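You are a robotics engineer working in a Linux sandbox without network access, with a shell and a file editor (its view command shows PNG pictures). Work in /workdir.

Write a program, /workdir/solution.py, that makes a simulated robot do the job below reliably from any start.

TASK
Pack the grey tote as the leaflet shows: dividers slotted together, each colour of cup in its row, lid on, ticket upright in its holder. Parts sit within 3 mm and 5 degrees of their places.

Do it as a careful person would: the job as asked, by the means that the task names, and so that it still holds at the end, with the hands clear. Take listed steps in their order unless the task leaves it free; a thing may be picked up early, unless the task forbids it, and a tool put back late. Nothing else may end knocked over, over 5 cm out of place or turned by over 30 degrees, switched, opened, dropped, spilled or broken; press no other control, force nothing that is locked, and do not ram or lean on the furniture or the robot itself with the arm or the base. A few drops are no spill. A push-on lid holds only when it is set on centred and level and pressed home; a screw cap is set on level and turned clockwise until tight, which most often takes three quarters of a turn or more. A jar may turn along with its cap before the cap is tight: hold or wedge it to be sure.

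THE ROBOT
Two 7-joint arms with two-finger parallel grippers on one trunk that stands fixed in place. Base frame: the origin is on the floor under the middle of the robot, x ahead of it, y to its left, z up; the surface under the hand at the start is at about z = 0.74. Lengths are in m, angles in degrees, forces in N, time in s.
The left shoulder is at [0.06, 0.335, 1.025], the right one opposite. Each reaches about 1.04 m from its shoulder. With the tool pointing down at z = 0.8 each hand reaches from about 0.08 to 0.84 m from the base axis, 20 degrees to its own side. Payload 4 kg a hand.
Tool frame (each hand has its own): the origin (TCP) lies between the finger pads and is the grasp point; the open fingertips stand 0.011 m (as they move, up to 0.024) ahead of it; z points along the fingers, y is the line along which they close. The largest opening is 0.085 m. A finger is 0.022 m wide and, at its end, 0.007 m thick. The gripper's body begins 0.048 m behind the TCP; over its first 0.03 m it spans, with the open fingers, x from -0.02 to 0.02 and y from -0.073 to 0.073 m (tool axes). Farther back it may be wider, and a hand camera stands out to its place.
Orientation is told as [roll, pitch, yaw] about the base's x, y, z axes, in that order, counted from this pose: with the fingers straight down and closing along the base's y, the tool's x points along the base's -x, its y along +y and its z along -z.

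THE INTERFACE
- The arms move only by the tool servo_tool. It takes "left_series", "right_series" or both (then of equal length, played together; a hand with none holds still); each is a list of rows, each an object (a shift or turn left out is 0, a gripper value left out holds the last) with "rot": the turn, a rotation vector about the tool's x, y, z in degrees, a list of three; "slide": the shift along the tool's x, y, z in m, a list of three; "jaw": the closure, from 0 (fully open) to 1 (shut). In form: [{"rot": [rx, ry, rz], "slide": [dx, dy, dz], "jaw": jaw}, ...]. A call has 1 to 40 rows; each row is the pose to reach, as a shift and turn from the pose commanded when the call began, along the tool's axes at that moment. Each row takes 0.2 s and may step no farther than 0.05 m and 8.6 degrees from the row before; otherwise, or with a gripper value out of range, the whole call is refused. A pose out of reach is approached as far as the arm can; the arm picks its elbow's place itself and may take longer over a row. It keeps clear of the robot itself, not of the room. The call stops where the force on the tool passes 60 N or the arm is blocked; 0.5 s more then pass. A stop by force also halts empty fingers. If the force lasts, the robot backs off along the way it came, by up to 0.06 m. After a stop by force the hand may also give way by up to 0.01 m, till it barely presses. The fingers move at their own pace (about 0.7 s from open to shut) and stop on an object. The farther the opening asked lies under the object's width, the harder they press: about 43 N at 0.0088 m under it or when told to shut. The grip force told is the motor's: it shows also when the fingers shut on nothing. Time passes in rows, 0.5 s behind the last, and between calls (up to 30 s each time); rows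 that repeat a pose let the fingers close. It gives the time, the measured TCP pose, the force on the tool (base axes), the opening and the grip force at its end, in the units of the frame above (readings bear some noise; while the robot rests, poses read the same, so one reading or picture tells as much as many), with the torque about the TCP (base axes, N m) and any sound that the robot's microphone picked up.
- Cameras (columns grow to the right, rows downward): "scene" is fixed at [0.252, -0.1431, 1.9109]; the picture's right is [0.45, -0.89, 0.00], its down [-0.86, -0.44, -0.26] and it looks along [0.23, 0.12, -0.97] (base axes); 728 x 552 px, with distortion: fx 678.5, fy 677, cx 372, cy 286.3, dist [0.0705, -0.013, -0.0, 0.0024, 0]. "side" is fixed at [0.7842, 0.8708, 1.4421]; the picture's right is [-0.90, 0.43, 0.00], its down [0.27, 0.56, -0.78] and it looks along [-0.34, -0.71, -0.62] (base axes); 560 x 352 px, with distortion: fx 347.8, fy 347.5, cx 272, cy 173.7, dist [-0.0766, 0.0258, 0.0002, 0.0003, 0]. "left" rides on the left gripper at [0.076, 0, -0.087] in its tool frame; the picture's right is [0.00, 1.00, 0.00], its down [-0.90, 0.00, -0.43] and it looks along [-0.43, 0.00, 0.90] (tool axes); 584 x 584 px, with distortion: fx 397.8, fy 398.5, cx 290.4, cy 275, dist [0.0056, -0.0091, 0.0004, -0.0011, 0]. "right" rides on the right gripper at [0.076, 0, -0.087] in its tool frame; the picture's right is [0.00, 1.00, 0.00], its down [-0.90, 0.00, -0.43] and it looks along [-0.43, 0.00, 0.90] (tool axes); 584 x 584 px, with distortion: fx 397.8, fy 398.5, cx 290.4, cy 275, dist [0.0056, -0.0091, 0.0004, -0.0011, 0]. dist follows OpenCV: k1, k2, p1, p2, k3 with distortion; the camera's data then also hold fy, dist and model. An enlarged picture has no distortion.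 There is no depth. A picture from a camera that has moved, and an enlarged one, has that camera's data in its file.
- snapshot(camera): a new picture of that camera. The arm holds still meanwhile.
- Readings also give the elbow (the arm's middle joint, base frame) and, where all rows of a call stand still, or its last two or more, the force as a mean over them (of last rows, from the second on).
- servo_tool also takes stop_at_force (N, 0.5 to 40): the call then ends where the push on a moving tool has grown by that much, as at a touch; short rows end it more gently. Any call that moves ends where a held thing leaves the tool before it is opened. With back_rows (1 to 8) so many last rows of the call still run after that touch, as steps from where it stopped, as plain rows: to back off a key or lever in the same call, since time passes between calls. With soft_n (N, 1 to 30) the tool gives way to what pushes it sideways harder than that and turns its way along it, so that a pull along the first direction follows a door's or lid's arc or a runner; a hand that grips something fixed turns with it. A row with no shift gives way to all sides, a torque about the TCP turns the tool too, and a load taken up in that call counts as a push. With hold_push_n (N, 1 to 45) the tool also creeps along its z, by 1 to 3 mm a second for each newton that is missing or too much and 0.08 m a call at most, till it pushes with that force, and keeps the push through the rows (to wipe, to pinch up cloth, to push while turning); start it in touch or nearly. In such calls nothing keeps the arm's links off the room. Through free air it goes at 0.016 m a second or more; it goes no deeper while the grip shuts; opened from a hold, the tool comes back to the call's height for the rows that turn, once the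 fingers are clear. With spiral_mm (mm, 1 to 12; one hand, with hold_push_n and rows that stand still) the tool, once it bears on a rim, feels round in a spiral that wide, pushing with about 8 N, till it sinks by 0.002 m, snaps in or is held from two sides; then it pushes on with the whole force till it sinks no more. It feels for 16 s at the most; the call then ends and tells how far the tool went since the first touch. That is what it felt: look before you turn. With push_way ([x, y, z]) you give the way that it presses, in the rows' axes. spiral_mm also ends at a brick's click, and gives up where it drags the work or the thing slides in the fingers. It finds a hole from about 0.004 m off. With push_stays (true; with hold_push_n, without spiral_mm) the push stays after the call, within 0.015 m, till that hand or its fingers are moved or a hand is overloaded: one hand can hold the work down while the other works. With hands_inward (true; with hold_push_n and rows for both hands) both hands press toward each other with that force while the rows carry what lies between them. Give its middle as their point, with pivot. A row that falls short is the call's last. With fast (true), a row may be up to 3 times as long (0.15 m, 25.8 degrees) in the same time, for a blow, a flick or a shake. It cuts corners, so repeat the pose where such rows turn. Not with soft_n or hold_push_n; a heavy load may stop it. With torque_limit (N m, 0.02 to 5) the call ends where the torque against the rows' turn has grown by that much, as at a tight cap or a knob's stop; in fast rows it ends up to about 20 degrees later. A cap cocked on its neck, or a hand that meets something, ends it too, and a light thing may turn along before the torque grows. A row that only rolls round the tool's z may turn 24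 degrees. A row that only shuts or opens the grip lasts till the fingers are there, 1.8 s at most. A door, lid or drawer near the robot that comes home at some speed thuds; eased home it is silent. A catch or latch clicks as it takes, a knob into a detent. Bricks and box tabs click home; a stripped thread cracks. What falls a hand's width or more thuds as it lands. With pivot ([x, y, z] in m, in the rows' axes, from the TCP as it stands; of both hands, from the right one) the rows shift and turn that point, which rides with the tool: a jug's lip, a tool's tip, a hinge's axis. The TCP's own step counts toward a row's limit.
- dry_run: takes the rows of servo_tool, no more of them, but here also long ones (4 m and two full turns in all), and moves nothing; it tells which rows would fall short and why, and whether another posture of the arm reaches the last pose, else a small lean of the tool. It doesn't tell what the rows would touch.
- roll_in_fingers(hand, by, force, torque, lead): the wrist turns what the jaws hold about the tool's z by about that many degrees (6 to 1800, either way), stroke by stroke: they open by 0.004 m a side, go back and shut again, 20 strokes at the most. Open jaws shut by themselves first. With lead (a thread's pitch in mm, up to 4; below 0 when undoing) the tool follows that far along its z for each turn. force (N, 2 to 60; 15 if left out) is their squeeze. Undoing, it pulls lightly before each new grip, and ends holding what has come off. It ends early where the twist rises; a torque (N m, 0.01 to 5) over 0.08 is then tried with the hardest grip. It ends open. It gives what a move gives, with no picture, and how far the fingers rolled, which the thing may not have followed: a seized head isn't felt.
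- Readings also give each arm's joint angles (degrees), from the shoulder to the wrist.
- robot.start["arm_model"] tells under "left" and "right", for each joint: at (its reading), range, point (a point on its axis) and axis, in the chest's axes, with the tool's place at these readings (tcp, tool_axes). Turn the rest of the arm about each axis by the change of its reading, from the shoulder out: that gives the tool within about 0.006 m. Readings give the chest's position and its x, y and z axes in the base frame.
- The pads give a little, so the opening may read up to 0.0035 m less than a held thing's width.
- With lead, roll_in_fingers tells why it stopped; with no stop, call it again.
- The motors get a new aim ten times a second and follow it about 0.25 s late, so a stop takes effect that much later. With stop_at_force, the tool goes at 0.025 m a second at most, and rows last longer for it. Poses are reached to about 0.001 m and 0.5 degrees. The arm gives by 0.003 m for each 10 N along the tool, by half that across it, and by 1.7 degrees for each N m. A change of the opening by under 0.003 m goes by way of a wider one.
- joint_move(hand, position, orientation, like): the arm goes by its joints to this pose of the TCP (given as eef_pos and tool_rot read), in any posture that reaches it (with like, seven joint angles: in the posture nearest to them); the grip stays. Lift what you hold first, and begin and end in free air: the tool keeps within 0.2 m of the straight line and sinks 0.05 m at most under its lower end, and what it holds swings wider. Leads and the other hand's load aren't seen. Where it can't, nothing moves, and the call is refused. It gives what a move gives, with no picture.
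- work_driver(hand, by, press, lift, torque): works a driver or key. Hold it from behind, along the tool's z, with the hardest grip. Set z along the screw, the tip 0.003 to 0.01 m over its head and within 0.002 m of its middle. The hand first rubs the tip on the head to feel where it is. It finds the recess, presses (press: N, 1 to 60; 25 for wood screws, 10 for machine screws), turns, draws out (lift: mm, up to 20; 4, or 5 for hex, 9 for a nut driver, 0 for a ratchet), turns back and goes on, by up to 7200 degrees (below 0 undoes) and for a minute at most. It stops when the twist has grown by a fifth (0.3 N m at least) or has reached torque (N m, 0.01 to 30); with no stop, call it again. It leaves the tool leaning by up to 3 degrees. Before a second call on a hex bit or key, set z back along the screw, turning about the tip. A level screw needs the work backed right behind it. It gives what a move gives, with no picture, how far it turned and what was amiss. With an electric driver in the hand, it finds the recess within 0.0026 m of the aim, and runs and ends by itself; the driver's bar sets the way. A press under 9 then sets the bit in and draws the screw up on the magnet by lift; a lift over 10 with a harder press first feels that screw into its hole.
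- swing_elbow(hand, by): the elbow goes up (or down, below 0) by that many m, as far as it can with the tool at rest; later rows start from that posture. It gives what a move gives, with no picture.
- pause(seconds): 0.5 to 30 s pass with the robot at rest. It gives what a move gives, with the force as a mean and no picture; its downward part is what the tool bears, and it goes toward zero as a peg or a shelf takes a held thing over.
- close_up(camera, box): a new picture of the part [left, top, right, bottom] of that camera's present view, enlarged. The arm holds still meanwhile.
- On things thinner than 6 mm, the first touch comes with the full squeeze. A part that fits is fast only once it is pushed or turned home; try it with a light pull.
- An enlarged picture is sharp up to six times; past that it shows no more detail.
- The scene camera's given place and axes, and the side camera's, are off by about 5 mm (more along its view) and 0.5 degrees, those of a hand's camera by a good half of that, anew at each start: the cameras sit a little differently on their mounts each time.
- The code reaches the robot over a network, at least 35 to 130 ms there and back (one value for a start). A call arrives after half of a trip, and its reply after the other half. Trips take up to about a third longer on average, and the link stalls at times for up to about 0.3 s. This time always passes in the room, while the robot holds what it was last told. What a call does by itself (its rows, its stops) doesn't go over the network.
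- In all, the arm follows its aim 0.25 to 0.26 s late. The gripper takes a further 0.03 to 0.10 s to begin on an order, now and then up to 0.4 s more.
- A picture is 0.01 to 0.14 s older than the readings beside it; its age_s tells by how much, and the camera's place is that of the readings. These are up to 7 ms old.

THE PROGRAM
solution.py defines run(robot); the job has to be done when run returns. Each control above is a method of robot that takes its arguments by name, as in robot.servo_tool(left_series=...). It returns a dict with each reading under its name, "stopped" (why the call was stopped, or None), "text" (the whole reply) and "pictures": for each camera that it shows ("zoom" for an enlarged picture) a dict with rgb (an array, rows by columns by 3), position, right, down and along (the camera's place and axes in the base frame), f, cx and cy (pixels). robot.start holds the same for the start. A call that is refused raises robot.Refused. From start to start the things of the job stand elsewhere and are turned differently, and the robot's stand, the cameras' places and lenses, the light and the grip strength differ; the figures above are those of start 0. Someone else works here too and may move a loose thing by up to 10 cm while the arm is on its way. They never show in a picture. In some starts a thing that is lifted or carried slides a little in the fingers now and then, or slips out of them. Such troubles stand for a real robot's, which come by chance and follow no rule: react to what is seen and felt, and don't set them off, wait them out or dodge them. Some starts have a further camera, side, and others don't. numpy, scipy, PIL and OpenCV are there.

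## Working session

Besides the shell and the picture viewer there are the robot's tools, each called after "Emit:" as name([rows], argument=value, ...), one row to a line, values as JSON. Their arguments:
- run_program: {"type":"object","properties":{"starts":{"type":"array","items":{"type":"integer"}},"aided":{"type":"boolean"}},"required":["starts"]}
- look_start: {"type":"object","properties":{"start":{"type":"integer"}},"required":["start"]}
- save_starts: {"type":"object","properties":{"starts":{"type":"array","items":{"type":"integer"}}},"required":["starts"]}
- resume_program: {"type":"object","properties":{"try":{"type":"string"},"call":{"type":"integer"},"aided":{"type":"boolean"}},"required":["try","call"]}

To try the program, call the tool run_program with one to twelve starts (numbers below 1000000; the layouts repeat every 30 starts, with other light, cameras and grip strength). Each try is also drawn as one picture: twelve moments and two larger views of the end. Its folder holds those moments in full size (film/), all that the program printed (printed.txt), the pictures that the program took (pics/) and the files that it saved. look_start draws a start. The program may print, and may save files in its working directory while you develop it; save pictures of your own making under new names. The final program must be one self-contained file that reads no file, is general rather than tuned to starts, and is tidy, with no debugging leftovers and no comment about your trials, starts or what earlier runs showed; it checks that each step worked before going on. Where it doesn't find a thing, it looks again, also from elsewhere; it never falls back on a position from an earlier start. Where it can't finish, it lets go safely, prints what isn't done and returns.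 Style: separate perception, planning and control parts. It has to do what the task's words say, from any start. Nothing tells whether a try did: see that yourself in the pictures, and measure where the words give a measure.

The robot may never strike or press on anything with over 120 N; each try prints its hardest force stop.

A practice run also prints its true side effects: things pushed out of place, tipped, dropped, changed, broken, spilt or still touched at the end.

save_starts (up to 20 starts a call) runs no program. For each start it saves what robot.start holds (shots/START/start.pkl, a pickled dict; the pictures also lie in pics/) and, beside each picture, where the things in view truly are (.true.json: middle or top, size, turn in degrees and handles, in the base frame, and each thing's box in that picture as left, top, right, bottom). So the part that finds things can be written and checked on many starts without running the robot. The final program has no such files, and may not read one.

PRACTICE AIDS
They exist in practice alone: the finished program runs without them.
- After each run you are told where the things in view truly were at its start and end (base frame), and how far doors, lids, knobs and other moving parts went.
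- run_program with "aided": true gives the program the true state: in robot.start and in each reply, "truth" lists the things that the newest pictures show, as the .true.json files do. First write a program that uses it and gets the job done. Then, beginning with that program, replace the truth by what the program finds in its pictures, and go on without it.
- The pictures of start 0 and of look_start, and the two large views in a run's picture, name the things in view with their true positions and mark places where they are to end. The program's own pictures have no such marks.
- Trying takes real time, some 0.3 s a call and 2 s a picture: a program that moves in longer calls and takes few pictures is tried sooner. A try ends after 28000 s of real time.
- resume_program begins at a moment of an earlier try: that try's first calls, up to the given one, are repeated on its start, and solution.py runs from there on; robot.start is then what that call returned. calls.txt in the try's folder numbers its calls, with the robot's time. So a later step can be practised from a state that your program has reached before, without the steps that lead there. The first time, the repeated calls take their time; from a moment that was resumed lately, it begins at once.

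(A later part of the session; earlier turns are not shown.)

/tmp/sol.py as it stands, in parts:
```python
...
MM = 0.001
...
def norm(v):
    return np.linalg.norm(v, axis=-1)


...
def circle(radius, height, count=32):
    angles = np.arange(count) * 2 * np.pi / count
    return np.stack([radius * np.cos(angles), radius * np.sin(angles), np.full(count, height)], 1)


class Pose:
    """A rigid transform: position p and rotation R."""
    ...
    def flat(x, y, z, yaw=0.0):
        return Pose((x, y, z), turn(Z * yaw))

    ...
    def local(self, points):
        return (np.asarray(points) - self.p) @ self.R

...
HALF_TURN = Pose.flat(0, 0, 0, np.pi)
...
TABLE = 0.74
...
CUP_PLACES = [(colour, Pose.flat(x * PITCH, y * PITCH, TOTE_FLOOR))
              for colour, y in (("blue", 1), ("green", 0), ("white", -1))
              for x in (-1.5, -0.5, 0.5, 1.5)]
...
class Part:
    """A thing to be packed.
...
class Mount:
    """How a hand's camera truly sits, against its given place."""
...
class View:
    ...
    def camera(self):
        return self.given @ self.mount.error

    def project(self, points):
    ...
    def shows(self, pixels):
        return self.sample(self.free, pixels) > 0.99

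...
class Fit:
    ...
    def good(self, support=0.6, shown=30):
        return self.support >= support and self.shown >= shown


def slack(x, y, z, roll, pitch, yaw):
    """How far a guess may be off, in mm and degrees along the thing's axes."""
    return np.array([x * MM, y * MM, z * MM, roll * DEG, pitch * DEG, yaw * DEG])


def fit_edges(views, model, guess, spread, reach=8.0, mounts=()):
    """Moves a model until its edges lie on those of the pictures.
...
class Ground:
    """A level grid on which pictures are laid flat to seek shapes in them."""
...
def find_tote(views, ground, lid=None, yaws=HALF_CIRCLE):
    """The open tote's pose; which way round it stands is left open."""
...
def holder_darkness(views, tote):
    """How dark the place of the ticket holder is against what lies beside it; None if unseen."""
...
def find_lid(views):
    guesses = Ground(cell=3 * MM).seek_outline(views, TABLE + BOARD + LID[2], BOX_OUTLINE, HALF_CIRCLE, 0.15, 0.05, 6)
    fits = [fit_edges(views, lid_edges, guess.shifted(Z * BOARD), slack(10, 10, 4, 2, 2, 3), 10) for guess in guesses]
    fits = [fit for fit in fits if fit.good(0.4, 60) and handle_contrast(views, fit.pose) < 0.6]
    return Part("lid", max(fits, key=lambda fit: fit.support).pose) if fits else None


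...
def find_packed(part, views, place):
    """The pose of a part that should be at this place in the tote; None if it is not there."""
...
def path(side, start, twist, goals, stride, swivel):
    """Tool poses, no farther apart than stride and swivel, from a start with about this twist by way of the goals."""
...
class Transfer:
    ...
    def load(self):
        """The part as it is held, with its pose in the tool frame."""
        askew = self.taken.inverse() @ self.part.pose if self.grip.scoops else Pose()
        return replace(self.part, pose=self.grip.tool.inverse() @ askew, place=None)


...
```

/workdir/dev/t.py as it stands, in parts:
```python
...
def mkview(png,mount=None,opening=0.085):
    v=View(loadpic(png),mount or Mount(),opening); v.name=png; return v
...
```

Emit:
run_program(starts=[300,301,302,303,304,305,306,307,308,309,310,311])

```text
start 300: the program ran to its end; ended at 993 s after 560 calls; force stops 0; side effects: none; picture: runs/034_start300/film.png
truly, at the start (base frame, m): grey tote middle [0.485, 0.059, 0.769], turned 96.0 degrees; long divider middle [0.467, 0.365, 0.766], turned -90.0 degrees; long divider middle [0.493, 0.365, 0.766], turned -90.0 degrees; short divider middle [0.388, 0.403, 0.766], turned -90.0 degrees; short divider middle [0.414, 0.403, 0.766], turned -90.0 degrees; short divider middle [0.44, 0.365, 0.766], turned -90.0 degrees; white tasting cup middle [0.552, -0.121, 0.763], turned -129.0 degrees; white tasting cup middle [0.507, -0.217, 0.771], turned 5.0 degrees; white tasting cup middle [0.575, -0.385, 0.771], turned 126.0 degrees; white tasting cup middle [0.856, -0.349, 0.763], turned 29.0 degrees; green tasting cup middle [0.369, -0.372, 0.763], turned -11.0 degrees; green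 tasting cup middle [0.404, -0.179, 0.771], turned -128.0 degrees; green tasting cup middle [0.697, -0.125, 0.763], turned -164.0 degrees; green tasting cup middle [0.499, -0.386, 0.771], turned 173.0 degrees; blue tasting cup middle [0.577, -0.218, 0.771], turned 44.0 degrees; blue tasting cup middle [0.66, -0.495, 0.763], turned -99.0 degrees
truly, at the end (base frame, m): grey tote middle [0.484, 0.059, 0.769], turned 97.0 degrees; long divider middle [0.452, 0.055, 0.762], turned 97.0 degrees; long divider middle [0.51, 0.062, 0.762], turned 97.0 degrees; short divider middle [0.481, 0.059, 0.762], turned -173.0 degrees; short divider middle [0.488, 0.001, 0.762], turned -174.0 degrees; short divider middle [0.474, 0.116, 0.762], turned -174.0 degrees; white tasting cup middle [0.549, -0.021, 0.767], turned 154.0 degrees; white tasting cup middle [0.531, 0.153, 0.767], turned 81.0 degrees; green tasting cup middle [0.471, 0.147, 0.767], turned -70.0 degrees; green tasting cup middle [0.484, 0.03, 0.767], turned -134.0 degrees; green tasting cup middle [0.478, 0.087, 0.767], turned 135.0 degrees; blue tasting cup middle [0.433, -0.034, 0.767], turned -4.0 degrees; blue tasting cup middle [0.42, 0.08, 0.767], turned -12.0 degrees; blue tasting cup middle [0.413, 0.138, 0.767], turned 150.0 degrees; tote lid middle [0.481, 0.058, 0.807], turned -84.0 degrees; yellow ticket middle [0.571, 0.069, 0.786], turned -84.0 degrees
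a blue cup: the fingers missed the blue cup
a blue cup: the blue cup is no longer where it was
The tote is packed.

start 301: the program ran to its end; ended at 1340 s after 870 calls; force stops 0; side effects: none; picture: runs/034_start301/film.png
truly, at the start (base frame, m): grey tote middle [0.587, -0.019, 0.769], turned 25.0 degrees; long divider middle [0.523, 0.353, 0.766], turned -89.0 degrees; long divider middle [0.549, 0.353, 0.766], turned -89.0 degrees; short divider middle [0.443, 0.389, 0.766], turned -89.0 degrees; short divider middle [0.469, 0.39, 0.766], turned -89.0 degrees; short divider middle [0.496, 0.352, 0.766], turned -89.0 degrees; white tasting cup middle [0.52, -0.528, 0.761], turned 15.0 degrees; white tasting cup middle [0.443, -0.539, 0.763], turned -74.0 degrees; white tasting cup middle [0.663, -0.24, 0.771], turned -73.0 degrees; white tasting cup middle [0.727, -0.528, 0.761], turned 12.0 degrees; green tasting cup middle [0.572, -0.238, 0.771], turned -16.0 degrees; green tasting cup middle [0.685, -0.416, 0.771], turned -32.0 degrees; green tasting cup middle [0.641, -0.497, 0.763], turned 144.0 degrees; green tasting cup middle [0.492, -0.176, 0.761], turned 1.0 degrees; blue tasting cup middle [0.556, -0.356, 0.771], turned -14.0 degrees; blue tasting cup middle [0.824, -0.336, 0.761], turned 104.0 degrees
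truly, at the end (base frame, m): grey tote middle [0.584, -0.022, 0.769], turned 25.0 degrees; long divider middle [0.571, 0.007, 0.762], turned -154.0 degrees; long divider middle [0.595, -0.046, 0.762], turned -154.0 degrees; short divider middle [0.583, -0.019, 0.762], turned 115.0 degrees; short divider middle [0.53, -0.045, 0.762], turned 115.0 degrees; short divider middle [0.635, 0.006, 0.762], turned 115.0 degrees; white tasting cup middle [0.634, -0.059, 0.767], turned 104.0 degrees; white tasting cup middle [0.582, -0.085, 0.767], turned 23.0 degrees; white tasting cup middle [0.528, -0.109, 0.767], turned 20.0 degrees; white tasting cup middle [0.685, -0.034, 0.767], turned 104.0 degrees; green tasting cup middle [0.556, -0.032, 0.767], turned 9.0 degrees; green tasting cup middle [0.608, -0.007, 0.767], turned 12.0 degrees; green tasting cup middle [0.504, -0.056, 0.767], turned -118.0 degrees; green tasting cup middle [0.66, 0.018, 0.767], turned -102.0 degrees; blue tasting cup middle [0.478, -0.004, 0.767], turned 57.0 degrees; blue tasting cup middle [0.531, 0.02, 0.767], turned -106.0 degrees
a green cup: the green cup is no longer where it was
The tote is packed.

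start 302: the program ran to its end; ended at 1113 s after 699 calls; force stops 0; side effects: none; picture: runs/034_start302/film.png
truly, at the start (base frame, m): grey tote middle [0.605, 0.057, 0.769], turned -102.0 degrees; long divider middle [0.52, 0.371, 0.766], turned -90.0 degrees; long divider middle [0.547, 0.371, 0.766], turned -90.0 degrees; short divider middle [0.44, 0.408, 0.766], turned -90.0 degrees; short divider middle [0.467, 0.408, 0.766], turned -90.0 degrees; short divider middle [0.494, 0.371, 0.766], turned -90.0 degrees; white tasting cup middle [0.705, -0.411, 0.771], turned -27.0 degrees; white tasting cup middle [0.534, -0.125, 0.761], turned 4.0 degrees; white tasting cup middle [0.446, 0.001, 0.763], turned -168.0 degrees; white tasting cup middle [0.541, -0.492, 0.763], turned -169.0 degrees; green tasting cup middle [0.636, -0.144, 0.763], turned 29.0 degrees; green tasting cup middle [0.625, -0.269, 0.771], turned 31.0 degrees; green tasting cup middle [0.559, -0.382, 0.771], turned 142.0 degrees; green tasting cup middle [0.459, -0.196, 0.771], turned -149.0 degrees; blue tasting cup middle [0.48, -0.421, 0.771], turned 2.0 degrees; blue tasting cup middle [0.707, -0.126, 0.763], turned 4.0 degrees
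truly, at the end (base frame, m): grey tote middle [0.605, 0.055, 0.769], turned -102.0 degrees; long divider middle [0.637, 0.049, 0.762], turned 78.0 degrees; long divider middle [0.581, 0.06, 0.762], turned 78.0 degrees; short divider middle [0.609, 0.055, 0.762], turned 168.0 degrees; short divider middle [0.621, 0.111, 0.762], turned 168.0 degrees; short divider middle [0.597, -0.002, 0.762], turned 168.0 degrees; white tasting cup middle [0.545, 0.038, 0.767], turned 27.0 degrees; white tasting cup middle [0.535, -0.019, 0.767], turned 24.0 degrees; white tasting cup middle [0.57, 0.152, 0.767], turned 112.0 degrees; white tasting cup middle [0.557, 0.094, 0.767], turned -92.0 degrees; green tasting cup middle [0.626, 0.139, 0.767], turned 85.0 degrees; green tasting cup middle [0.614, 0.083, 0.767], turned 176.0 degrees; green tasting cup middle [0.602, 0.026, 0.767], turned -139.0 degrees; green tasting cup middle [0.591, -0.031, 0.767], turned -30.0 degrees; blue tasting cup middle [0.661, 0.014, 0.767], turned -147.0 degrees; blue tasting cup middle [0.683, 0.128, 0.767], turned 95.0 degrees
The tote is packed.

start 303: the program ran to its end; ended at 1151 s after 695 calls; force stops 0; side effects: none; picture: runs/034_start303/film.png
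truly, at the start (base frame, m): grey tote middle [0.566, -0.041, 0.769], turned -17.0 degrees; long divider middle [0.602, 0.313, 0.766], turned -94.0 degrees; long divider middle [0.629, 0.312, 0.766], turned -94.0 degrees; short divider middle [0.525, 0.356, 0.766], turned -94.0 degrees; short divider middle [0.552, 0.354, 0.766], turned -94.0 degrees; short divider middle [0.576, 0.315, 0.766], turned -94.0 degrees; white tasting cup middle [0.421, -0.266, 0.763], turned -87.0 degrees; white tasting cup middle [0.495, -0.42, 0.771], turned 161.0 degrees; white tasting cup middle [0.514, -0.588, 0.761], turned 11.0 degrees; white tasting cup middle [0.619, -0.573, 0.763], turned -66.0 degrees; green tasting cup middle [0.654, -0.341, 0.771], turned 152.0 degrees; green tasting cup middle [0.733, -0.592, 0.763], turned -172.0 degrees; green tasting cup middle [0.754, -0.482, 0.771], turned 60.0 degrees; green tasting cup middle [0.886, -0.372, 0.763], turned 68.0 degrees; blue tasting cup middle [0.636, -0.442, 0.771], turned 64.0 degrees; blue tasting cup middle [0.511, -0.242, 0.763], turned 103.0 degrees
truly, at the end (base frame, m): grey tote middle [0.573, -0.042, 0.769], turned -17.0 degrees; long divider middle [0.583, -0.011, 0.762], turned 163.0 degrees; long divider middle [0.565, -0.067, 0.762], turned 162.0 degrees; short divider middle [0.574, -0.039, 0.762], turned 73.0 degrees; short divider middle [0.519, -0.022, 0.762], turned 72.0 degrees; short divider middle [0.63, -0.056, 0.762], turned 73.0 degrees; white tasting cup middle [0.584, -0.103, 0.767], turned -13.0 degrees; white tasting cup middle [0.528, -0.087, 0.767], turned -64.0 degrees; white tasting cup middle [0.639, -0.12, 0.767], turned 53.0 degrees; white tasting cup middle [0.473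, -0.068, 0.767], turned 28.0 degrees; green tasting cup middle [0.491, -0.013, 0.767], turned -158.0 degrees; green tasting cup middle [0.546, -0.03, 0.767], turned -52.0 degrees; green tasting cup middle [0.601, -0.048, 0.767], turned 177.0 degrees; blue tasting cup middle [0.564, 0.024, 0.767], turned -179.0 degrees; blue tasting cup middle [0.618, 0.008, 0.767], turned 113.0 degrees; blue tasting cup middle [0.675, -0.009, 0.767], turned 149.0 degrees
a white cup: the white cup is no longer where it was
The tote is packed.

start 304: the program ran to its end; ended at 1268 s after 774 calls; force stops 0; side effects: none; picture: runs/034_start304/film.png
truly, at the start (base frame, m): grey tote middle [0.689, -0.013, 0.769], turned -95.0 degrees; long divider middle [0.58, 0.321, 0.766], turned -93.0 degrees; long divider middle [0.607, 0.32, 0.766], turned -93.0 degrees; short divider middle [0.503, 0.363, 0.766], turned -93.0 degrees; short divider middle [0.529, 0.361, 0.766], turned -93.0 degrees; short divider middle [0.554, 0.322, 0.766], turned -93.0 degrees; white tasting cup middle [0.454, -0.368, 0.761], turned -94.0 degrees; white tasting cup middle [0.929, -0.301, 0.763], turned -69.0 degrees; white tasting cup middle [0.615, -0.244, 0.771], turned 57.0 degrees; white tasting cup middle [0.907, -0.52, 0.763], turned -120.0 degrees; green tasting cup middle [0.51, -0.019, 0.763], turned 91.0 degrees; green tasting cup middle [0.669, -0.347, 0.771], turned 149.0 degrees; green tasting cup middle [0.756, -0.436, 0.771], turned -19.0 degrees; green tasting cup middle [0.771, -0.195, 0.763], turned -35.0 degrees; blue tasting cup middle [0.474, -0.463, 0.763], turned 50.0 degrees; blue tasting cup middle [0.528, -0.152, 0.763], turned -95.0 degrees
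truly, at the end (base frame, m): grey tote middle [0.693, -0.014, 0.769], turned -94.0 degrees; long divider middle [0.725, -0.016, 0.762], turned 86.0 degrees; long divider middle [0.667, -0.012, 0.762], turned 86.0 degrees; short divider middle [0.696, -0.015, 0.762], turned 177.0 degrees; short divider middle [0.7, 0.043, 0.762], turned 177.0 degrees; short divider middle [0.693, -0.072, 0.762], turned 176.0 degrees; white tasting cup middle [0.633, -0.098, 0.767], turned -48.0 degrees; white tasting cup middle [0.636, -0.04, 0.767], turned 127.0 degrees; white tasting cup middle [0.644, 0.076, 0.767], turned -148.0 degrees; white tasting cup middle [0.639, 0.018, 0.767], turned 76.0 degrees; green tasting cup middle [0.701, 0.072, 0.767], turned -111.0 degrees; green tasting cup middle [0.695, -0.044, 0.767], turned -59.0 degrees; green tasting cup middle [0.698, 0.015, 0.767], turned 74.0 degrees; green tasting cup middle [0.69, -0.102, 0.767], turned -82.0 degrees; blue tasting cup middle [0.749, -0.105, 0.767], turned 163.0 degrees; blue tasting cup middle [0.76, 0.069, 0.767], turned 28.0 degrees
the ticket: the ticket is not in the fingers
the ticket: the ticket is not in its place
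The tote is packed.

start 305: the program ran to its end; ended at 1037 s after 633 calls; force stops 0; side effects: none; picture: runs/034_start305/film.png
truly, at the start (base frame, m): grey tote middle [0.6, 0.063, 0.769], turned -168.0 degrees; long divider middle [0.584, 0.352, 0.766], turned -90.0 degrees; long divider middle [0.611, 0.352, 0.766], turned -90.0 degrees; short divider middle [0.505, 0.39, 0.766], turned -90.0 degrees; short divider middle [0.531, 0.39, 0.766], turned -90.0 degrees; short divider middle [0.558, 0.352, 0.766], turned -90.0 degrees; white tasting cup middle [0.52, -0.481, 0.763], turned -111.0 degrees; white tasting cup middle [0.656, -0.487, 0.763], turned 173.0 degrees; white tasting cup middle [0.509, -0.215, 0.771], turned 91.0 degrees; white tasting cup middle [0.793, -0.476, 0.763], turned -53.0 degrees; green tasting cup middle [0.455, -0.301, 0.761], turned -92.0 degrees; green tasting cup middle [0.789, -0.327, 0.771], turned -71.0 degrees; green tasting cup middle [0.563, -0.379, 0.771], turned -169.0 degrees; green tasting cup middle [0.785, -0.134, 0.763], turned -23.0 degrees; blue tasting cup middle [0.55, -0.114, 0.763], turned 145.0 degrees; blue tasting cup middle [0.788, 0.039, 0.763], turned 74.0 degrees
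truly, at the end (base frame, m): grey tote middle [0.603, 0.057, 0.769], turned -168.0 degrees; long divider middle [0.61, 0.026, 0.762], turned -168.0 degrees; long divider middle [0.598, 0.082, 0.762], turned -168.0 degrees; short divider middle [0.604, 0.054, 0.762], turned 102.0 degrees; short divider middle [0.661, 0.067, 0.762], turned 102.0 degrees; short divider middle [0.547, 0.042, 0.762], turned 102.0 degrees; white tasting cup middle [0.62, 0.117, 0.767], turned 32.0 degrees; white tasting cup middle [0.562, 0.106, 0.767], turned 98.0 degrees; white tasting cup middle [0.505, 0.093, 0.767], turned 146.0 degrees; green tasting cup middle [0.518, 0.036, 0.767], turned -29.0 degrees; green tasting cup middle [0.576, 0.048, 0.767], turned -56.0 degrees; green tasting cup middle [0.632, 0.06, 0.767], turned -86.0 degrees; green tasting cup middle [0.688, 0.072, 0.767], turned 14.0 degrees; blue tasting cup middle [0.7, 0.016, 0.767], turned -157.0 degrees; blue tasting cup middle [0.531, -0.022, 0.767], turned -33.0 degrees; blue tasting cup middle [0.587, -0.01, 0.767], turned 29.0 degrees
the lid: the lid slipped in the fingers
The tote is packed.

start 306: the program ran to its end; ended at 1130 s after 721 calls; force stops 0; side effects: none; picture: runs/034_start306/film.png
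truly, at the start (base frame, m): grey tote middle [0.687, -0.044, 0.769], turned 79.0 degrees; long divider middle [0.568, 0.266, 0.766], turned -91.0 degrees; long divider middle [0.595, 0.266, 0.766], turned -91.0 degrees; short divider middle [0.49, 0.306, 0.766], turned -91.0 degrees; short divider middle [0.516, 0.305, 0.766], turned -91.0 degrees; short divider middle [0.542, 0.267, 0.766], turned -91.0 degrees; white tasting cup middle [0.688, -0.294, 0.771], turned 31.0 degrees; white tasting cup middle [0.847, -0.589, 0.763], turned 77.0 degrees; white tasting cup middle [0.945, -0.405, 0.763], turned 86.0 degrees; white tasting cup middle [0.554, -0.39, 0.771], turned 160.0 degrees; green tasting cup middle [0.523, -0.113, 0.763], turned -54.0 degrees; green tasting cup middle [0.698, -0.589, 0.763], turned -62.0 degrees; green tasting cup middle [0.566, -0.475, 0.771], turned -142.0 degrees; green tasting cup middle [0.87, -0.441, 0.763], turned -99.0 degrees; blue tasting cup middle [0.507, -0.221, 0.763], turned 65.0 degrees; blue tasting cup middle [0.47, -0.494, 0.763], turned -85.0 degrees
truly, at the end (base frame, m): grey tote middle [0.694, -0.044, 0.769], turned 80.0 degrees; long divider middle [0.663, -0.038, 0.762], turned -100.0 degrees; long divider middle [0.72, -0.048, 0.762], turned -100.0 degrees; short divider middle [0.691, -0.043, 0.762], turned -10.0 degrees; short divider middle [0.681, -0.1, 0.762], turned -10.0 degrees; short divider middle [0.701, 0.014, 0.762], turned -10.0 degrees; white tasting cup middle [0.742, -0.082, 0.767], turned 106.0 degrees; white tasting cup middle [0.753, -0.024, 0.767], turned 160.0 degrees; white tasting cup middle [0.764, 0.033, 0.767], turned -107.0 degrees; white tasting cup middle [0.732,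 -0.139, 0.767], turned 175.0 degrees; green tasting cup middle [0.676, -0.128, 0.767], turned -61.0 degrees; green tasting cup middle [0.695, -0.015, 0.767], turned 18.0 degrees; green tasting cup middle [0.686, -0.07, 0.767], turned -106.0 degrees; green tasting cup middle [0.706, 0.042, 0.767], turned 93.0 degrees; blue tasting cup middle [0.618, -0.118, 0.767], turned 123.0 degrees; blue tasting cup middle [0.627, -0.062, 0.767], turned -30.0 degrees
The tote is packed.

start 307: the program ran to its end; ended at 1077 s after 617 calls; force stops 0; side effects: none; picture: runs/034_start307/film.png
truly, at the start (base frame, m): grey tote middle [0.52, 0.07, 0.769], turned -90.0 degrees; long divider middle [0.423, 0.412, 0.766], turned -87.0 degrees; long divider middle [0.45, 0.413, 0.766], turned -87.0 degrees; short divider middle [0.342, 0.446, 0.766], turned -87.0 degrees; short divider middle [0.369, 0.447, 0.766], turned -87.0 degrees; short divider middle [0.397, 0.41, 0.766], turned -87.0 degrees; white tasting cup middle [0.368, -0.027, 0.763], turned 5.0 degrees; white tasting cup middle [0.497, -0.337, 0.771], turned 44.0 degrees; white tasting cup middle [0.595, -0.17, 0.771], turned 38.0 degrees; white tasting cup middle [0.678, -0.398, 0.763], turned 11.0 degrees; green tasting cup middle [0.477, -0.1, 0.763], turned -161.0 degrees; green tasting cup middle [0.653, -0.011, 0.763], turned 179.0 degrees; green tasting cup middle [0.587, -0.289, 0.771], turned 60.0 degrees; green tasting cup middle [0.771, -0.187, 0.763], turned -119.0 degrees; blue tasting cup middle [0.307, -0.229, 0.761], turned 84.0 degrees; blue tasting cup middle [0.501, -0.43, 0.763], turned 112.0 degrees
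truly, at the end (base frame, m): grey tote middle [0.522, 0.065, 0.769], turned -90.0 degrees; long divider middle [0.554, 0.065, 0.762], turned 90.0 degrees; long divider middle [0.497, 0.065, 0.762], turned 90.0 degrees; short divider middle [0.526, 0.066, 0.762], turned 180.0 degrees; short divider middle [0.526, 0.124, 0.762], turned 180.0 degrees; short divider middle [0.526, 0.007, 0.762], turned 180.0 degrees; white tasting cup middle [0.467, 0.094, 0.767], turned 6.0 degrees; white tasting cup middle [0.466, 0.037, 0.767], turned 110.0 degrees; white tasting cup middle [0.468, 0.153, 0.767], turned -139.0 degrees; white tasting cup middle [0.467, -0.023, 0.767], turned -169.0 degrees; green tasting cup middle [0.526, 0.094, 0.767], turned -139.0 degrees; green tasting cup middle [0.525, 0.037, 0.767], turned -92.0 degrees; green tasting cup middle [0.526, 0.151, 0.767], turned -144.0 degrees; green tasting cup middle [0.525, -0.021, 0.767], turned 89.0 degrees; blue tasting cup middle [0.582, -0.022, 0.767], turned -110.0 degrees; blue tasting cup middle [0.583, 0.094, 0.767], turned -68.0 degrees
a blue cup: the blue cup is no longer where it was
The tote is packed.

start 308: the program ran to its end; ended at 1057 s after 667 calls; force stops 0; side effects: none; picture: runs/034_start308/film.png
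truly, at the start (base frame, m): grey tote middle [0.531, 0.003, 0.769], turned -146.0 degrees; long divider middle [0.424, 0.315, 0.766], turned -87.0 degrees; long divider middle [0.451, 0.317, 0.766], turned -87.0 degrees; short divider middle [0.343, 0.348, 0.766], turned -87.0 degrees; short divider middle [0.369, 0.35, 0.766], turned -87.0 degrees; short divider middle [0.398, 0.314, 0.766], turned -87.0 degrees; white tasting cup middle [0.554, -0.185, 0.771], turned 146.0 degrees; white tasting cup middle [0.75, -0.288, 0.763], turned 88.0 degrees; white tasting cup middle [0.34, -0.003, 0.763], turned 96.0 degrees; white tasting cup middle [0.502, -0.358, 0.771], turned -86.0 degrees; green tasting cup middle [0.35, -0.218, 0.771], turned 24.0 degrees; green tasting cup middle [0.568, -0.317, 0.771], turned 16.0 degrees; green tasting cup middle [0.746, -0.379, 0.763], turned 110.0 degrees; green tasting cup middle [0.466, -0.228, 0.771], turned -99.0 degrees; blue tasting cup middle [0.359, -0.397, 0.771], turned -57.0 degrees; blue tasting cup middle [0.306, -0.298, 0.761], turned 74.0 degrees
truly, at the end (base frame, m): grey tote middle [0.529, -0.003, 0.769], turned -146.0 degrees; long divider middle [0.547, -0.03, 0.762], turned 34.0 degrees; long divider middle [0.515, 0.019, 0.762], turned 34.0 degrees; short divider middle [0.531, -0.006, 0.762], turned -56.0 degrees; short divider middle [0.579, 0.027, 0.762], turned -56.0 degrees; short divider middle [0.482, -0.037, 0.762], turned -56.0 degrees; white tasting cup middle [0.572, 0.091, 0.767], turned -95.0 degrees; white tasting cup middle [0.474, 0.027, 0.767], turned -128.0 degrees; white tasting cup middle [0.426, -0.005, 0.767], turned 152.0 degrees; white tasting cup middle [0.523, 0.06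, 0.767], turned -54.0 degrees; green tasting cup middle [0.459, -0.054, 0.767], turned 36.0 degrees; green tasting cup middle [0.555, 0.011, 0.767], turned 112.0 degrees; green tasting cup middle [0.603, 0.042, 0.767], turned -146.0 degrees; green tasting cup middle [0.507, -0.021, 0.767], turned 2.0 degrees; blue tasting cup middle [0.539, -0.072, 0.767], turned 67.0 degrees; blue tasting cup middle [0.49, -0.102, 0.767], turned 69.0 degrees
a green cup: the green cup is no longer where it was
The tote is packed.

start 309: the program ran to its end; ended at 995 s after 580 calls; force stops 0; side effects: none; picture: runs/034_start309/film.png
truly, at the start (base frame, m): grey tote middle [0.631, 0.148, 0.769], turned 170.0 degrees; long divider middle [0.531, 0.463, 0.766], turned -93.0 degrees; long divider middle [0.558, 0.462, 0.766], turned -93.0 degrees; short divider middle [0.454, 0.505, 0.766], turned -93.0 degrees; short divider middle [0.48, 0.504, 0.766], turned -93.0 degrees; short divider middle [0.505, 0.465, 0.766], turned -93.0 degrees; white tasting cup middle [0.719, -0.112, 0.771], turned 74.0 degrees; white tasting cup middle [0.69, -0.379, 0.763], turned -25.0 degrees; white tasting cup middle [0.451, 0.146, 0.763], turned 90.0 degrees; white tasting cup middle [0.9, -0.236, 0.763], turned 76.0 degrees; green tasting cup middle [0.584, -0.006, 0.761], turned -1.0 degrees; green tasting cup middle [0.628, -0.112, 0.771], turned -2.0 degrees; green tasting cup middle [0.708, -0.278, 0.771], turned 105.0 degrees; green tasting cup middle [0.824, -0.177, 0.763], turned 12.0 degrees; blue tasting cup middle [0.472, -0.315, 0.771], turned 152.0 degrees; blue tasting cup middle [0.436, 0.03, 0.763], turned 66.0 degrees
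truly, at the end (base frame, m): grey tote middle [0.637, 0.146, 0.769], turned 170.0 degrees; long divider middle [0.631, 0.114, 0.762], turned 170.0 degrees; long divider middle [0.641, 0.172, 0.762], turned 170.0 degrees; short divider middle [0.637, 0.143, 0.762], turned 80.0 degrees; short divider middle [0.694, 0.134, 0.762], turned 80.0 degrees; short divider middle [0.579, 0.153, 0.762], turned 80.0 degrees; white tasting cup middle [0.675, 0.197, 0.767], turned 155.0 degrees; white tasting cup middle [0.619, 0.206, 0.767], turned 71.0 degrees; white tasting cup middle [0.731, 0.186, 0.767], turned 126.0 degrees; white tasting cup middle [0.56, 0.215, 0.767], turned 120.0 degrees; green tasting cup middle [0.549, 0.158, 0.767], turned -146.0 degrees; green tasting cup middle [0.721, 0.129, 0.767], turned 35.0 degrees; green tasting cup middle [0.608, 0.147, 0.767], turned -2.0 degrees; blue tasting cup middle [0.54, 0.101, 0.767], turned -149.0 degrees; blue tasting cup middle [0.713, 0.071, 0.767], turned 169.0 degrees; blue tasting cup middle [0.597, 0.09, 0.767], turned -55.0 degrees
The tote is packed.

start 310: the program ran to its end; ended at 949 s after 594 calls; force stops 0; side effects: none; picture: runs/034_start310/film.png
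truly, at the start (base frame, m): grey tote middle [0.494, -0.051, 0.769], turned 78.0 degrees; long divider middle [0.469, 0.265, 0.766], turned -86.0 degrees; long divider middle [0.496, 0.267, 0.766], turned -86.0 degrees; short divider middle [0.387, 0.296, 0.766], turned -86.0 degrees; short divider middle [0.414, 0.298, 0.766], turned -86.0 degrees; short divider middle [0.443, 0.263, 0.766], turned -86.0 degrees; white tasting cup middle [0.433, -0.307, 0.771], turned -13.0 degrees; white tasting cup middle [0.778, -0.405, 0.761], turned -89.0 degrees; white tasting cup middle [0.7, -0.326, 0.771], turned 103.0 degrees; white tasting cup middle [0.589, -0.409, 0.771], turned 110.0 degrees; green tasting cup middle [0.686, -0.244, 0.771], turned -131.0 degrees; green tasting cup middle [0.526, -0.291, 0.771], turned 162.0 degrees; green tasting cup middle [0.768, -0.529, 0.763], turned 111.0 degrees; green tasting cup middle [0.653, -0.053, 0.763], turned 173.0 degrees; blue tasting cup middle [0.44, -0.469, 0.771], turned -90.0 degrees; blue tasting cup middle [0.369, -0.329, 0.763], turned 91.0 degrees
truly, at the end (base frame, m): grey tote middle [0.497, -0.052, 0.769], turned 79.0 degrees; long divider middle [0.466, -0.046, 0.762], turned -101.0 degrees; long divider middle [0.522, -0.057, 0.762], turned -101.0 degrees; short divider middle [0.494, -0.051, 0.762], turned -11.0 degrees; short divider middle [0.483, -0.109, 0.762], turned -11.0 degrees; short divider middle [0.506, 0.005, 0.762], turned -11.0 degrees; white tasting cup middle [0.558, -0.035, 0.767], turned 176.0 degrees; white tasting cup middle [0.568, 0.021, 0.767], turned -114.0 degrees; white tasting cup middle [0.533, -0.148, 0.767], turned 117.0 degrees; white tasting cup middle [0.545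, -0.092, 0.767], turned 145.0 degrees; green tasting cup middle [0.478, -0.136, 0.767], turned -8.0 degrees; green tasting cup middle [0.499, -0.022, 0.767], turned -142.0 degrees; green tasting cup middle [0.488, -0.08, 0.767], turned 161.0 degrees; blue tasting cup middle [0.431, -0.069, 0.767], turned -125.0 degrees; blue tasting cup middle [0.454, 0.046, 0.767], turned 58.0 degrees; blue tasting cup middle [0.441, -0.011, 0.767], turned 81.0 degrees
The tote is packed.

start 311: the program ran to its end; ended at 1158 s after 682 calls; force stops 0; side effects: none; picture: runs/034_start311/film.png
truly, at the start (base frame, m): grey tote middle [0.706, -0.049, 0.769], turned -178.0 degrees; long divider middle [0.577, 0.325, 0.766], turned -94.0 degrees; long divider middle [0.604, 0.323, 0.766], turned -94.0 degrees; short divider middle [0.501, 0.368, 0.766], turned -94.0 degrees; short divider middle [0.527, 0.366, 0.766], turned -94.0 degrees; short divider middle [0.551, 0.327, 0.766], turned -94.0 degrees; white tasting cup middle [0.532, -0.144, 0.763], turned -119.0 degrees; white tasting cup middle [0.731, -0.585, 0.763], turned 158.0 degrees; white tasting cup middle [0.711, -0.498, 0.771], turned 179.0 degrees; white tasting cup middle [0.973, -0.426, 0.763], turned -126.0 degrees; green tasting cup middle [0.506, -0.329, 0.771], turned 107.0 degrees; green tasting cup middle [0.64, -0.466, 0.771], turned 55.0 degrees; green tasting cup middle [0.744, -0.229, 0.763], turned -176.0 degrees; green tasting cup middle [0.651, -0.336, 0.771], turned -12.0 degrees; blue tasting cup middle [0.553, -0.584, 0.763], turned -71.0 degrees; blue tasting cup middle [0.878, -0.413, 0.761], turned 95.0 degrees
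truly, at the end (base frame, m): grey tote middle [0.687, -0.055, 0.769], turned -179.0 degrees; long divider middle [0.688, -0.087, 0.762], turned -179.0 degrees; long divider middle [0.686, -0.029, 0.762], turned -179.0 degrees; short divider middle [0.687, -0.058, 0.762], turned -89.0 degrees; short divider middle [0.745, -0.057, 0.762], turned -89.0 degrees; short divider middle [0.629, -0.059, 0.762], turned 92.0 degrees; white tasting cup middle [0.773, 0.003, 0.767], turned -87.0 degrees; white tasting cup middle [0.715, 0.0, 0.767], turned -45.0 degrees; white tasting cup middle [0.597, -0.003, 0.767], turned -104.0 degrees; green tasting cup middle [0.657, -0.059, 0.767], turned 176.0 degrees; green tasting cup middle [0.774, -0.056, 0.767], turned 122.0 degrees; green tasting cup middle [0.599, -0.06, 0.767], turned -112.0 degrees; green tasting cup middle [0.716, -0.058, 0.767], turned 60.0 degrees; blue tasting cup middle [0.717, -0.114, 0.767], turned -23.0 degrees; blue tasting cup middle [0.601, -0.118, 0.767], turned -90.0 degrees; blue tasting cup middle [0.66, -0.118, 0.767], turned 78.0 degrees
a green cup: the green cup is no longer where it was
The tote is packed.
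```

```bash
cd /workdir; cp -r src src_034; cp solution.py dev/solution_034.py; ls runs/034_start304 runs/034_start304/film; ls runs/034_start304/pics | wc -l; cat dev/meas.py; cat runs/034_start304/printed.txt; ls runs | tail -30
```

```text
runs/034_start304:
calls.txt
film
film.png
pics
printed.txt
solution.py

runs/034_start304/film:
00_0s.png
01_44s.png
02_92s.png
03_150s.png
04_212s.png
05_305s.png
06_425s.png
07_589s.png
08_806s.png
09_943s.png
10_1107s.png
11_1268s.png
260
from util import *
from cal0 import corr
import cal0
from scipy.spatial.transform import Rotation as Rot
def rect(p,o,ex,ey,ru,rv,res,step=0.01):
    us=np.arange(ru[0],ru[1],res); vs=np.arange(rv[1],rv[0],-res)
    U,V=np.meshgrid(us,vs); P=np.array(o)+U[...,None]*np.array(ex)+V[...,None]*np.array(ey)
    uv=proj(p,P).astype(np.float32); im=cv2.remap(p['rgb'],uv[...,0],uv[...,1],cv2.INTER_CUBIC)[:,:,::-1].copy()
    im=np.clip(255*(im/255.)**0.6,0,255).astype(np.uint8)
    for u in np.arange(np.ceil(ru[0]/step)*step,ru[1],step):
        x=int(round((u-ru[0])/res)); im[::4,min(x,im.shape[1]-1)]=(0,0,255); cv2.putText(im,'%d'%round(u*1000),(x+1,im.shape[0]-4),0,.33,(0,255,255))
    for v in np.arange(np.ceil(rv[0]/step)*step,rv[1],step):
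        y=int(round((rv[1]-v)/res)); im[min(y,im.shape[0]-1),::4]=(0,0,255); cv2.putText(im,'%d'%round(v*1000),(1,y-1),0,.33,(0,255,255))
    return im
def tri(obs):
    A=np.zeros((3,3));b=np.zeros(3);R=[]
    for p,uv in obs:
        xy=cv2.undistortPoints(np.array([[uv]],float),np.array([[p['f'],0,p['cx']],[0,p.get('fy',p['f']),p['cy']],[0,0,1]]),p.get('dist',np.zeros(5)))[0,0]
        d=p['along']+xy[0]*p['right']+xy[1]*p['down']; d/=np.linalg.norm(d); M=np.eye(3)-np.outer(d,d); A+=M;b+=M@p['position']
    X=np.linalg.solve(A,b); return X,[np.round(proj(p,X)-uv,1) for p,uv in obs]
def LP(run,n):
    return corr(loadpic(glob.glob(f'/workdir/runs/{run}_start0/pics/{n}_*.png')[0]),np.load('/workdir/dev/cal0L.npy')[6:])
the ticket: the ticket is not in the fingers
the ticket: the ticket is not in its place
The tote is packed.
028_start207
029_start197
030_start197
030_start207
030_start208
031_start209
031_start210
031_start218
031_start220
031_start224
031_start226
031_start227
031_start229
031_start231
031_start233
031_start234
031_start238
032_start231
034_start300
034_start301
034_start302
034_start303
034_start304
034_start305
034_start306
034_start307
034_start308
034_start309
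034_start310
034_start311
```

View /workdir/runs/034_start304/film.png

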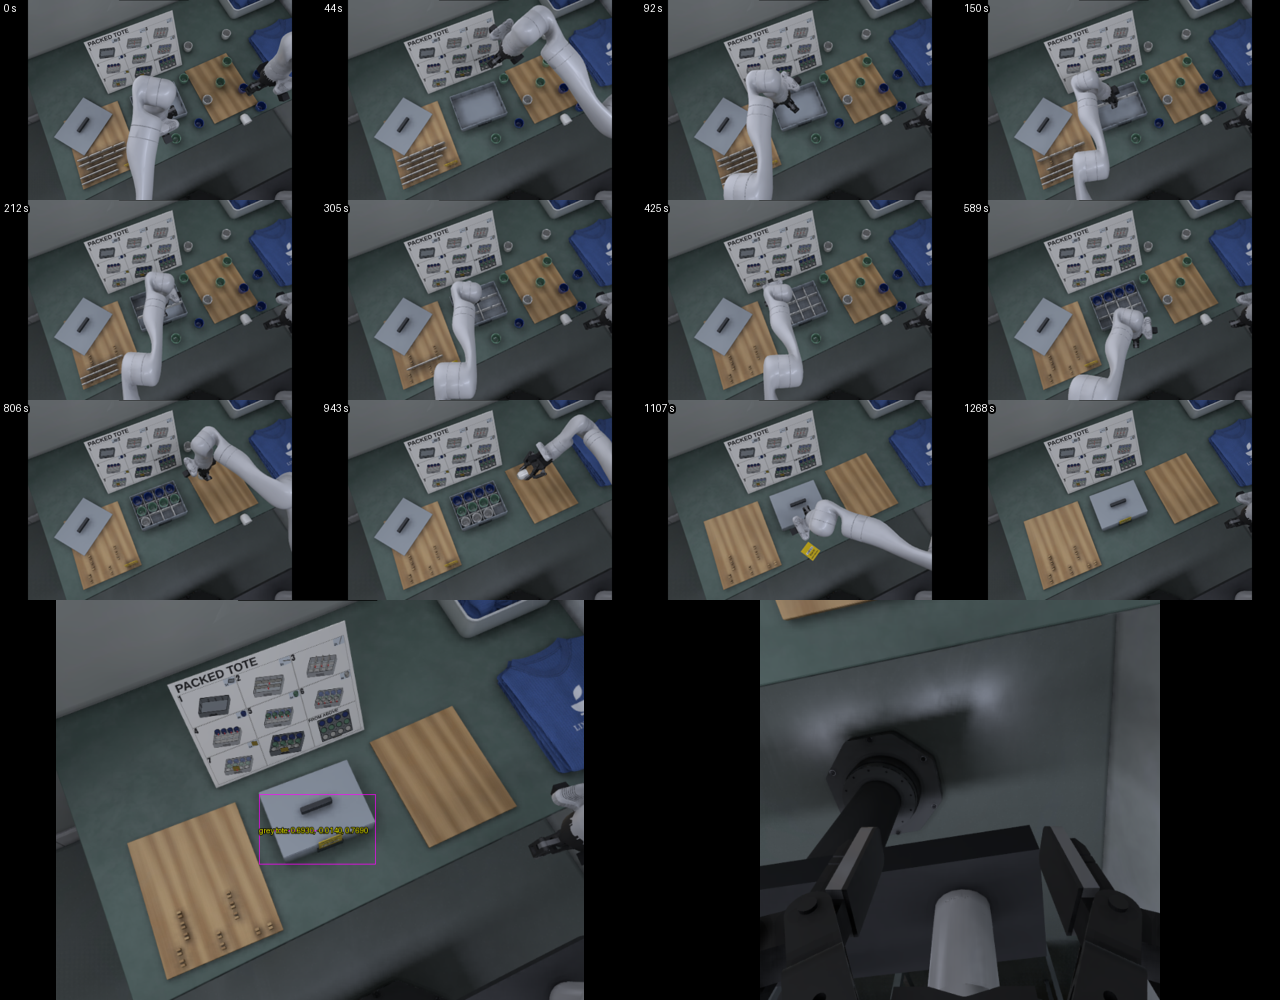

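```bash
cd /workdir && cat > dev/truth034.txt <<'EOF'
300 T484,59,97 L452,55 L510,62 S481,59 S488,1 S474,116 w549,-21 w531,153 g471,147 g484,30 g478,87 b433,-34 b420,80 b413,138 D481,58 K571,69
301 T584,-22,25 L571,7 L595,-46 S583,-19 S530,-45 S635,6 w634,-59 w582,-85 w528,-109 w685,-34 g556,-32 g608,-7 g504,-56 g660,18 b478,-4 b531,20
302 T605,55,-102 L637,49 L581,60 S609,55 S621,111 S597,-2 w545,38 w535,-19 w570,152 w557,94 g626,139 g614,83 g602,26 g591,-31 b661,14 b683,128
303 T573,-42,-17 L583,-11 L565,-67 S574,-39 S519,-22 S630,-56 w584,-103 w528,-87 w639,-120 w473,-68 g491,-13 g546,-30 g601,-48 b564,24 b618,8 b675,-9
304 T693,-14,-94 L725,-16 L667,-12 S696,-15 S700,43 S693,-72 w633,-98 w636,-40 w644,76 w639,18 g701,72 g695,-44 g698,15 g690,-102 b749,-105 b760,69
305 T603,57,-168 L610,26 L598,82 S604,54 S661,67 S547,42 w620,117 w562,106 w505,93 g518,36 g576,48 g632,60 g688,72 b700,16 b531,-22 b587,-10
306 T694,-44,80 L663,-38 L720,-48 S691,-43 S681,-100 S701,14 w742,-82 w753,-24 w764,33 w732,-139 g676,-128 g695,-15 g686,-70 g706,42 b618,-118 b627,-62
307 T522,65,-90 L554,65 L497,65 S526,66 S526,124 S526,7 w467,94 w466,37 w468,153 w467,-23 g526,94 g525,37 g526,151 g525,-21 b582,-22 b583,94
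308 T529,-3,-146 L547,-30 L515,19 S531,-6 S579,27 S482,-37 w572,91 w474,27 w426,-5 w523,60 g459,-54 g555,11 g603,42 g507,-21 b539,-72 b490,-102
309 T637,146,170 L631,114 L641,172 S637,143 S694,134 S579,153 w675,197 w619,206 w731,186 w560,215 g549,158 g721,129 g608,147 b540,101 b713,71 b597,90
310 T497,-52,79 L466,-46 L522,-57 S494,-51 S483,-109 S506,5 w558,-35 w568,21 w533,-148 w545,-92 g478,-136 g499,-22 g488,-80 b431,-69 b454,46 b441,-11
311 T687,-55,-179 L688,-87 L686,-29 S687,-58 S745,-57 S629,-59 w773,3 w715,0 w597,-3 g657,-59 g774,-56 g599,-60 g716,-58 b717,-114 b601,-118 b660,-118
EOF
cat > dev/endcheck.py <<'EOF'
import sys,numpy as np
PL={'L':[(0,29),(0,-29)],'S':[(x,0) for x in(-58,0,58)],'D':[(0,0)],'K':[(0,-90.4)],'T':[(0,-3.5)]}
for c,y in (('b',58),('g',0),('w',-58)): PL[c]=[(x,y) for x in(-87,-29,29,87)]
def R(a): return np.array([[np.cos(a),-np.sin(a)],[np.sin(a),np.cos(a)]])
allc=[]
for ln in open(sys.argv[1]):
    s,*it=ln.split(); it=[(i[0],np.array(i[1:].split(','),float)) for i in it]
    a0=np.radians(it[0][1][2]); best=None
    # tote pose within its rounding, chosen by the dividers only
    for da in np.radians(np.linspace(-.5,.5,11)):
      for dx in (-.5,-.25,0,.25,.5):
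        for dy in (-.5,-.25,0,.25,.5):
            a=a0+da; o=it[0][1][:2]+(dx,dy)+R(a)@(0,3.5)
            e=[(k,min(np.linalg.norm((p[:2]-o)@R(a)-q) for q in PL[k])) for k,p in it[1:]]
            c=sum(d*d for k,d in e if k in 'LS')
            if best is None or c<best[0]: best=c,e
    e=best[1]; cups=[d for k,d in e if k in 'bgw']; allc+=cups
    print(s,'div max %.1f'%max(d for k,d in e if k in 'LS'),'cups',np.round(sorted(cups)[::-1][:4],1),[(k,round(d,1)) for k,d in e if k in 'DK'])
print('cups mean %.2f max %.2f'%(np.mean(allc),max(allc)))
EOF
python3 dev/endcheck.py dev/truth034.txt; cat dev/t_end.py | head -30; ls runs/034_start302/pics | sort -n | tail -32 | grep png
```

```text
300 div max 0.4 cups [3.  2.1 1.2 0.6] [('D', np.float64(0.6)), ('K', np.float64(0.5))]
301 div max 0.8 cups [1.3 1.3 1.3 1.2] []
302 div max 0.7 cups [1.3 1.3 1.2 1. ] []
303 div max 0.8 cups [1.9 1.2 1.2 1.1] []
304 div max 0.7 cups [1.2 1.  0.8 0.8] []
305 div max 0.7 cups [1.9 1.8 1.6 1.4] []
306 div max 0.5 cups [2.  1.5 1.3 1.3] []
307 div max 0.9 cups [1.8 1.8 1.7 1.5] []
308 div max 0.7 cups [2.3 1.1 1.  0.8] []
309 div max 0.8 cups [1.9 1.7 1.6 1.4] []
310 div max 0.6 cups [2.  1.5 1.4 1.4] []
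311 div max 0.5 cups [2.2 1.6 1.4 1.2] []
cups mean 0.99 max 3.05
from t import *
R=replay('029',197); a,b=R[33],R[34]
ims=[]
for v in (a,b):
    p=[q for q in v.scene.loose if q.kind=='long divider']
    print([show(q.pose) for q in p])
g=a.scene.parts('long divider')[-1]
for views in ([a],[a,b]):
    seen=[show(q.pose) for q in find_standing_dividers(views[:1],Ground(g.pose.p,(.25,.25))) if q.kind=='long divider']; print(seen)
    g.pose=remeasure(g,views); print(show(g.pose))
    for v in (a,b): ims.append(draw(v,[(g.pose,MODELS[g.kind])],False))
sheet([ims[0],ims[3]],2,1)
656_right.png
658_right.png
664_left.png
676_left.png
683_left.png
685_left.png
687_left.png
689_left.png
712_left.png
714_left.png
717_left.png
720_left.png
722_left.png
736_left.png
750_left.png
753_left.png
```

```bash
cd /workdir/dev && cat drift.py | head -30; cat > t_plain.py <<'EOF'
"""re-measure packed cups over time in a plain run's pictures"""
from t import *
def pics(run,s):
    d=f'/workdir/runs/{run}_start{s}'
    fs=[f for f in sorted(glob.glob(d+'/pics/*.png'),key=lambda f:int(os.path.basename(f).split('_')[0])) if '/000_' not in f]
    T=[float(l.split()[1]) for l in open(d+'/calls.txt') if 'snapshot' in l]
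    return fs,T
def bearings(fs):
    ms={'left':Mount(),'right':Mount()}
    side=lambda f:'left' if 'left' in f else 'right'
    vs=[mkview(f,ms[side(f)]) for f in fs[:20]]
    lid=find_lid(vs[:8]); tote=find_tote(vs[:8],Ground(cell=3*MM),lid)
    fit=fit_edges(vs,tote_edges,tote,slack(6,6,.3,.05,.05,2),16,list(ms.values()))
    for m in ms.values(): m.known=True
    tote=Pose.flat(*fit.pose.p[:2],TABLE,fit.pose.yaw)
    tote=min([tote,tote@HALF_TURN],key=lambda t:holder_darkness(vs,t) or .85)
    return ms,tote,side
if __name__=='__main__':
  run=sys.argv[1]
  for s in sys.argv[2:]:
    fs,T=pics(run,s); ms,tote,side=bearings(fs); rows=[]
    for k,f in enumerate(fs[20:],20):
        v=mkview(f,ms[side(f)],0.0)
        if norm((v.camera.p-tote.p)[:2])>.25: continue
        fit=fit_edges([v],tote_edges,tote,slack(1.5,1.5,.7,.2,.2,.7),9)
        if not fit.good(.6,15): continue
        tote=Pose.flat(*fit.pose.p[:2],TABLE,fit.pose.yaw)
        for i,(c,pl) in enumerate(CUP_PLACES):
            g=tote@pl
            if v.shows(v.project(g(circle(.023,.046,16)))).mean()<.7: continue
            p=find_packed(Part('cup',g,c),[v],g)
            if p: rows.append((i,k,T[k],*(g.local(p.p)[:2]/MM),fit.shown,v.camera.p[2]))
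    np.save(f'/tmp/cups_{run}_{s}.npy',np.array(rows))
EOF
(time python3 t_plain.py 034 300 308 311 306 310 309) & (python3 t_plain.py 034 301 302 303 304 305 307); wait
python3 - <<'EOF'
import numpy as np
r=np.load('/tmp/cups_034_300.npy')
for i in range(12):
    q=r[r[:,0]==i]; print(i,' '.join('%d:(%.1f,%.1f)'%(t,x,y) for _,k,t,x,y,n,h in q[-7:]))
EOF
```

```text
import sys,re,glob,numpy as np
for d in sorted(glob.glob(f'/workdir/runs/{sys.argv[1]}_start*')):
    last=None; step=''; out=[]; first=None
    for l in open(d+'/log.txt'):
        if ' TAKE ' in l: step=l.split('TAKE ')[1].split(' [')[0]
        m=re.search(r'^\[(\d+)\] TOTE \[\s*(\S+)\s+(\S+).*yaw (\S+)',l)
        if m:
            p=np.array([float(m[2]),float(m[3]),float(m[4])]); first=p if first is None else first
            if last is not None and (np.linalg.norm((p-last)[:2])>1.3 or abs(p[2]-last[2])>0.7): out.append(f"{m[1]}:{step[:9]} {np.round(p-last,1).tolist()}")
            last=p
    if last is not None: print(d[-12:],'total',np.round(last-first,1),' | '.join(out))
0 648:(0.4,0.1) 670:(0.1,0.1) 681:(0.1,0.2) 804:(0.2,-0.4) 811:(0.3,-0.3) 877:(0.5,-0.3) 879:(0.6,-0.1)
1 648:(-0.3,-0.3) 702:(-0.4,-0.4) 712:(-0.5,-0.2) 839:(-0.3,-0.7) 847:(-0.3,-0.7) 877:(-0.3,-0.8) 879:(-0.1,-0.6)
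2 518:(-0.6,0.4) 605:(0.2,0.4) 617:(-0.1,0.4) 734:(-0.1,0.6) 744:(-0.3,0.5) 877:(-0.2,0.2) 879:(0.0,0.2)
3 617:(-0.4,0.2) 734:(-0.6,0.4) 744:(-0.9,0.3) 877:(-0.9,0.2) 879:(-0.6,0.1)
4 702:(-1.0,-0.5) 712:(-1.1,-0.4) 787:(-1.3,-0.7) 804:(-0.9,-1.1) 811:(-0.8,-1.0) 877:(-0.5,-0.7) 879:(-0.6,-0.7)
5 681:(0.1,0.4) 702:(0.0,0.3) 712:(-0.1,0.4) 839:(0.2,0.0) 847:(0.2,-0.0) 877:(0.1,0.2) 879:(0.4,0.3)
6 712:(-0.3,-0.4) 734:(-0.1,-0.3) 744:(-0.2,-0.3) 877:(-0.2,-0.4) 879:(0.1,-0.4)
7 744:(1.6,-0.1) 877:(1.5,-0.0) 879:(1.6,-0.2)
8 787:(-0.5,-0.8) 804:(-0.1,-1.1) 811:(0.0,-1.2) 839:(-0.0,-1.1) 847:(-0.0,-1.1) 877:(0.2,-0.5) 879:(0.1,-0.6)
9 839:(-0.4,-1.6) 847:(-0.4,-1.6) 877:(-0.4,-1.0) 879:(-0.3,-1.1)
10 877:(-0.1,-0.1) 879:(0.1,-0.1)
11 877:(0.6,-2.1) 879:(0.8,-2.1)
real	0m44.761s
user	0m42.579s
sys	0m1.096s
```

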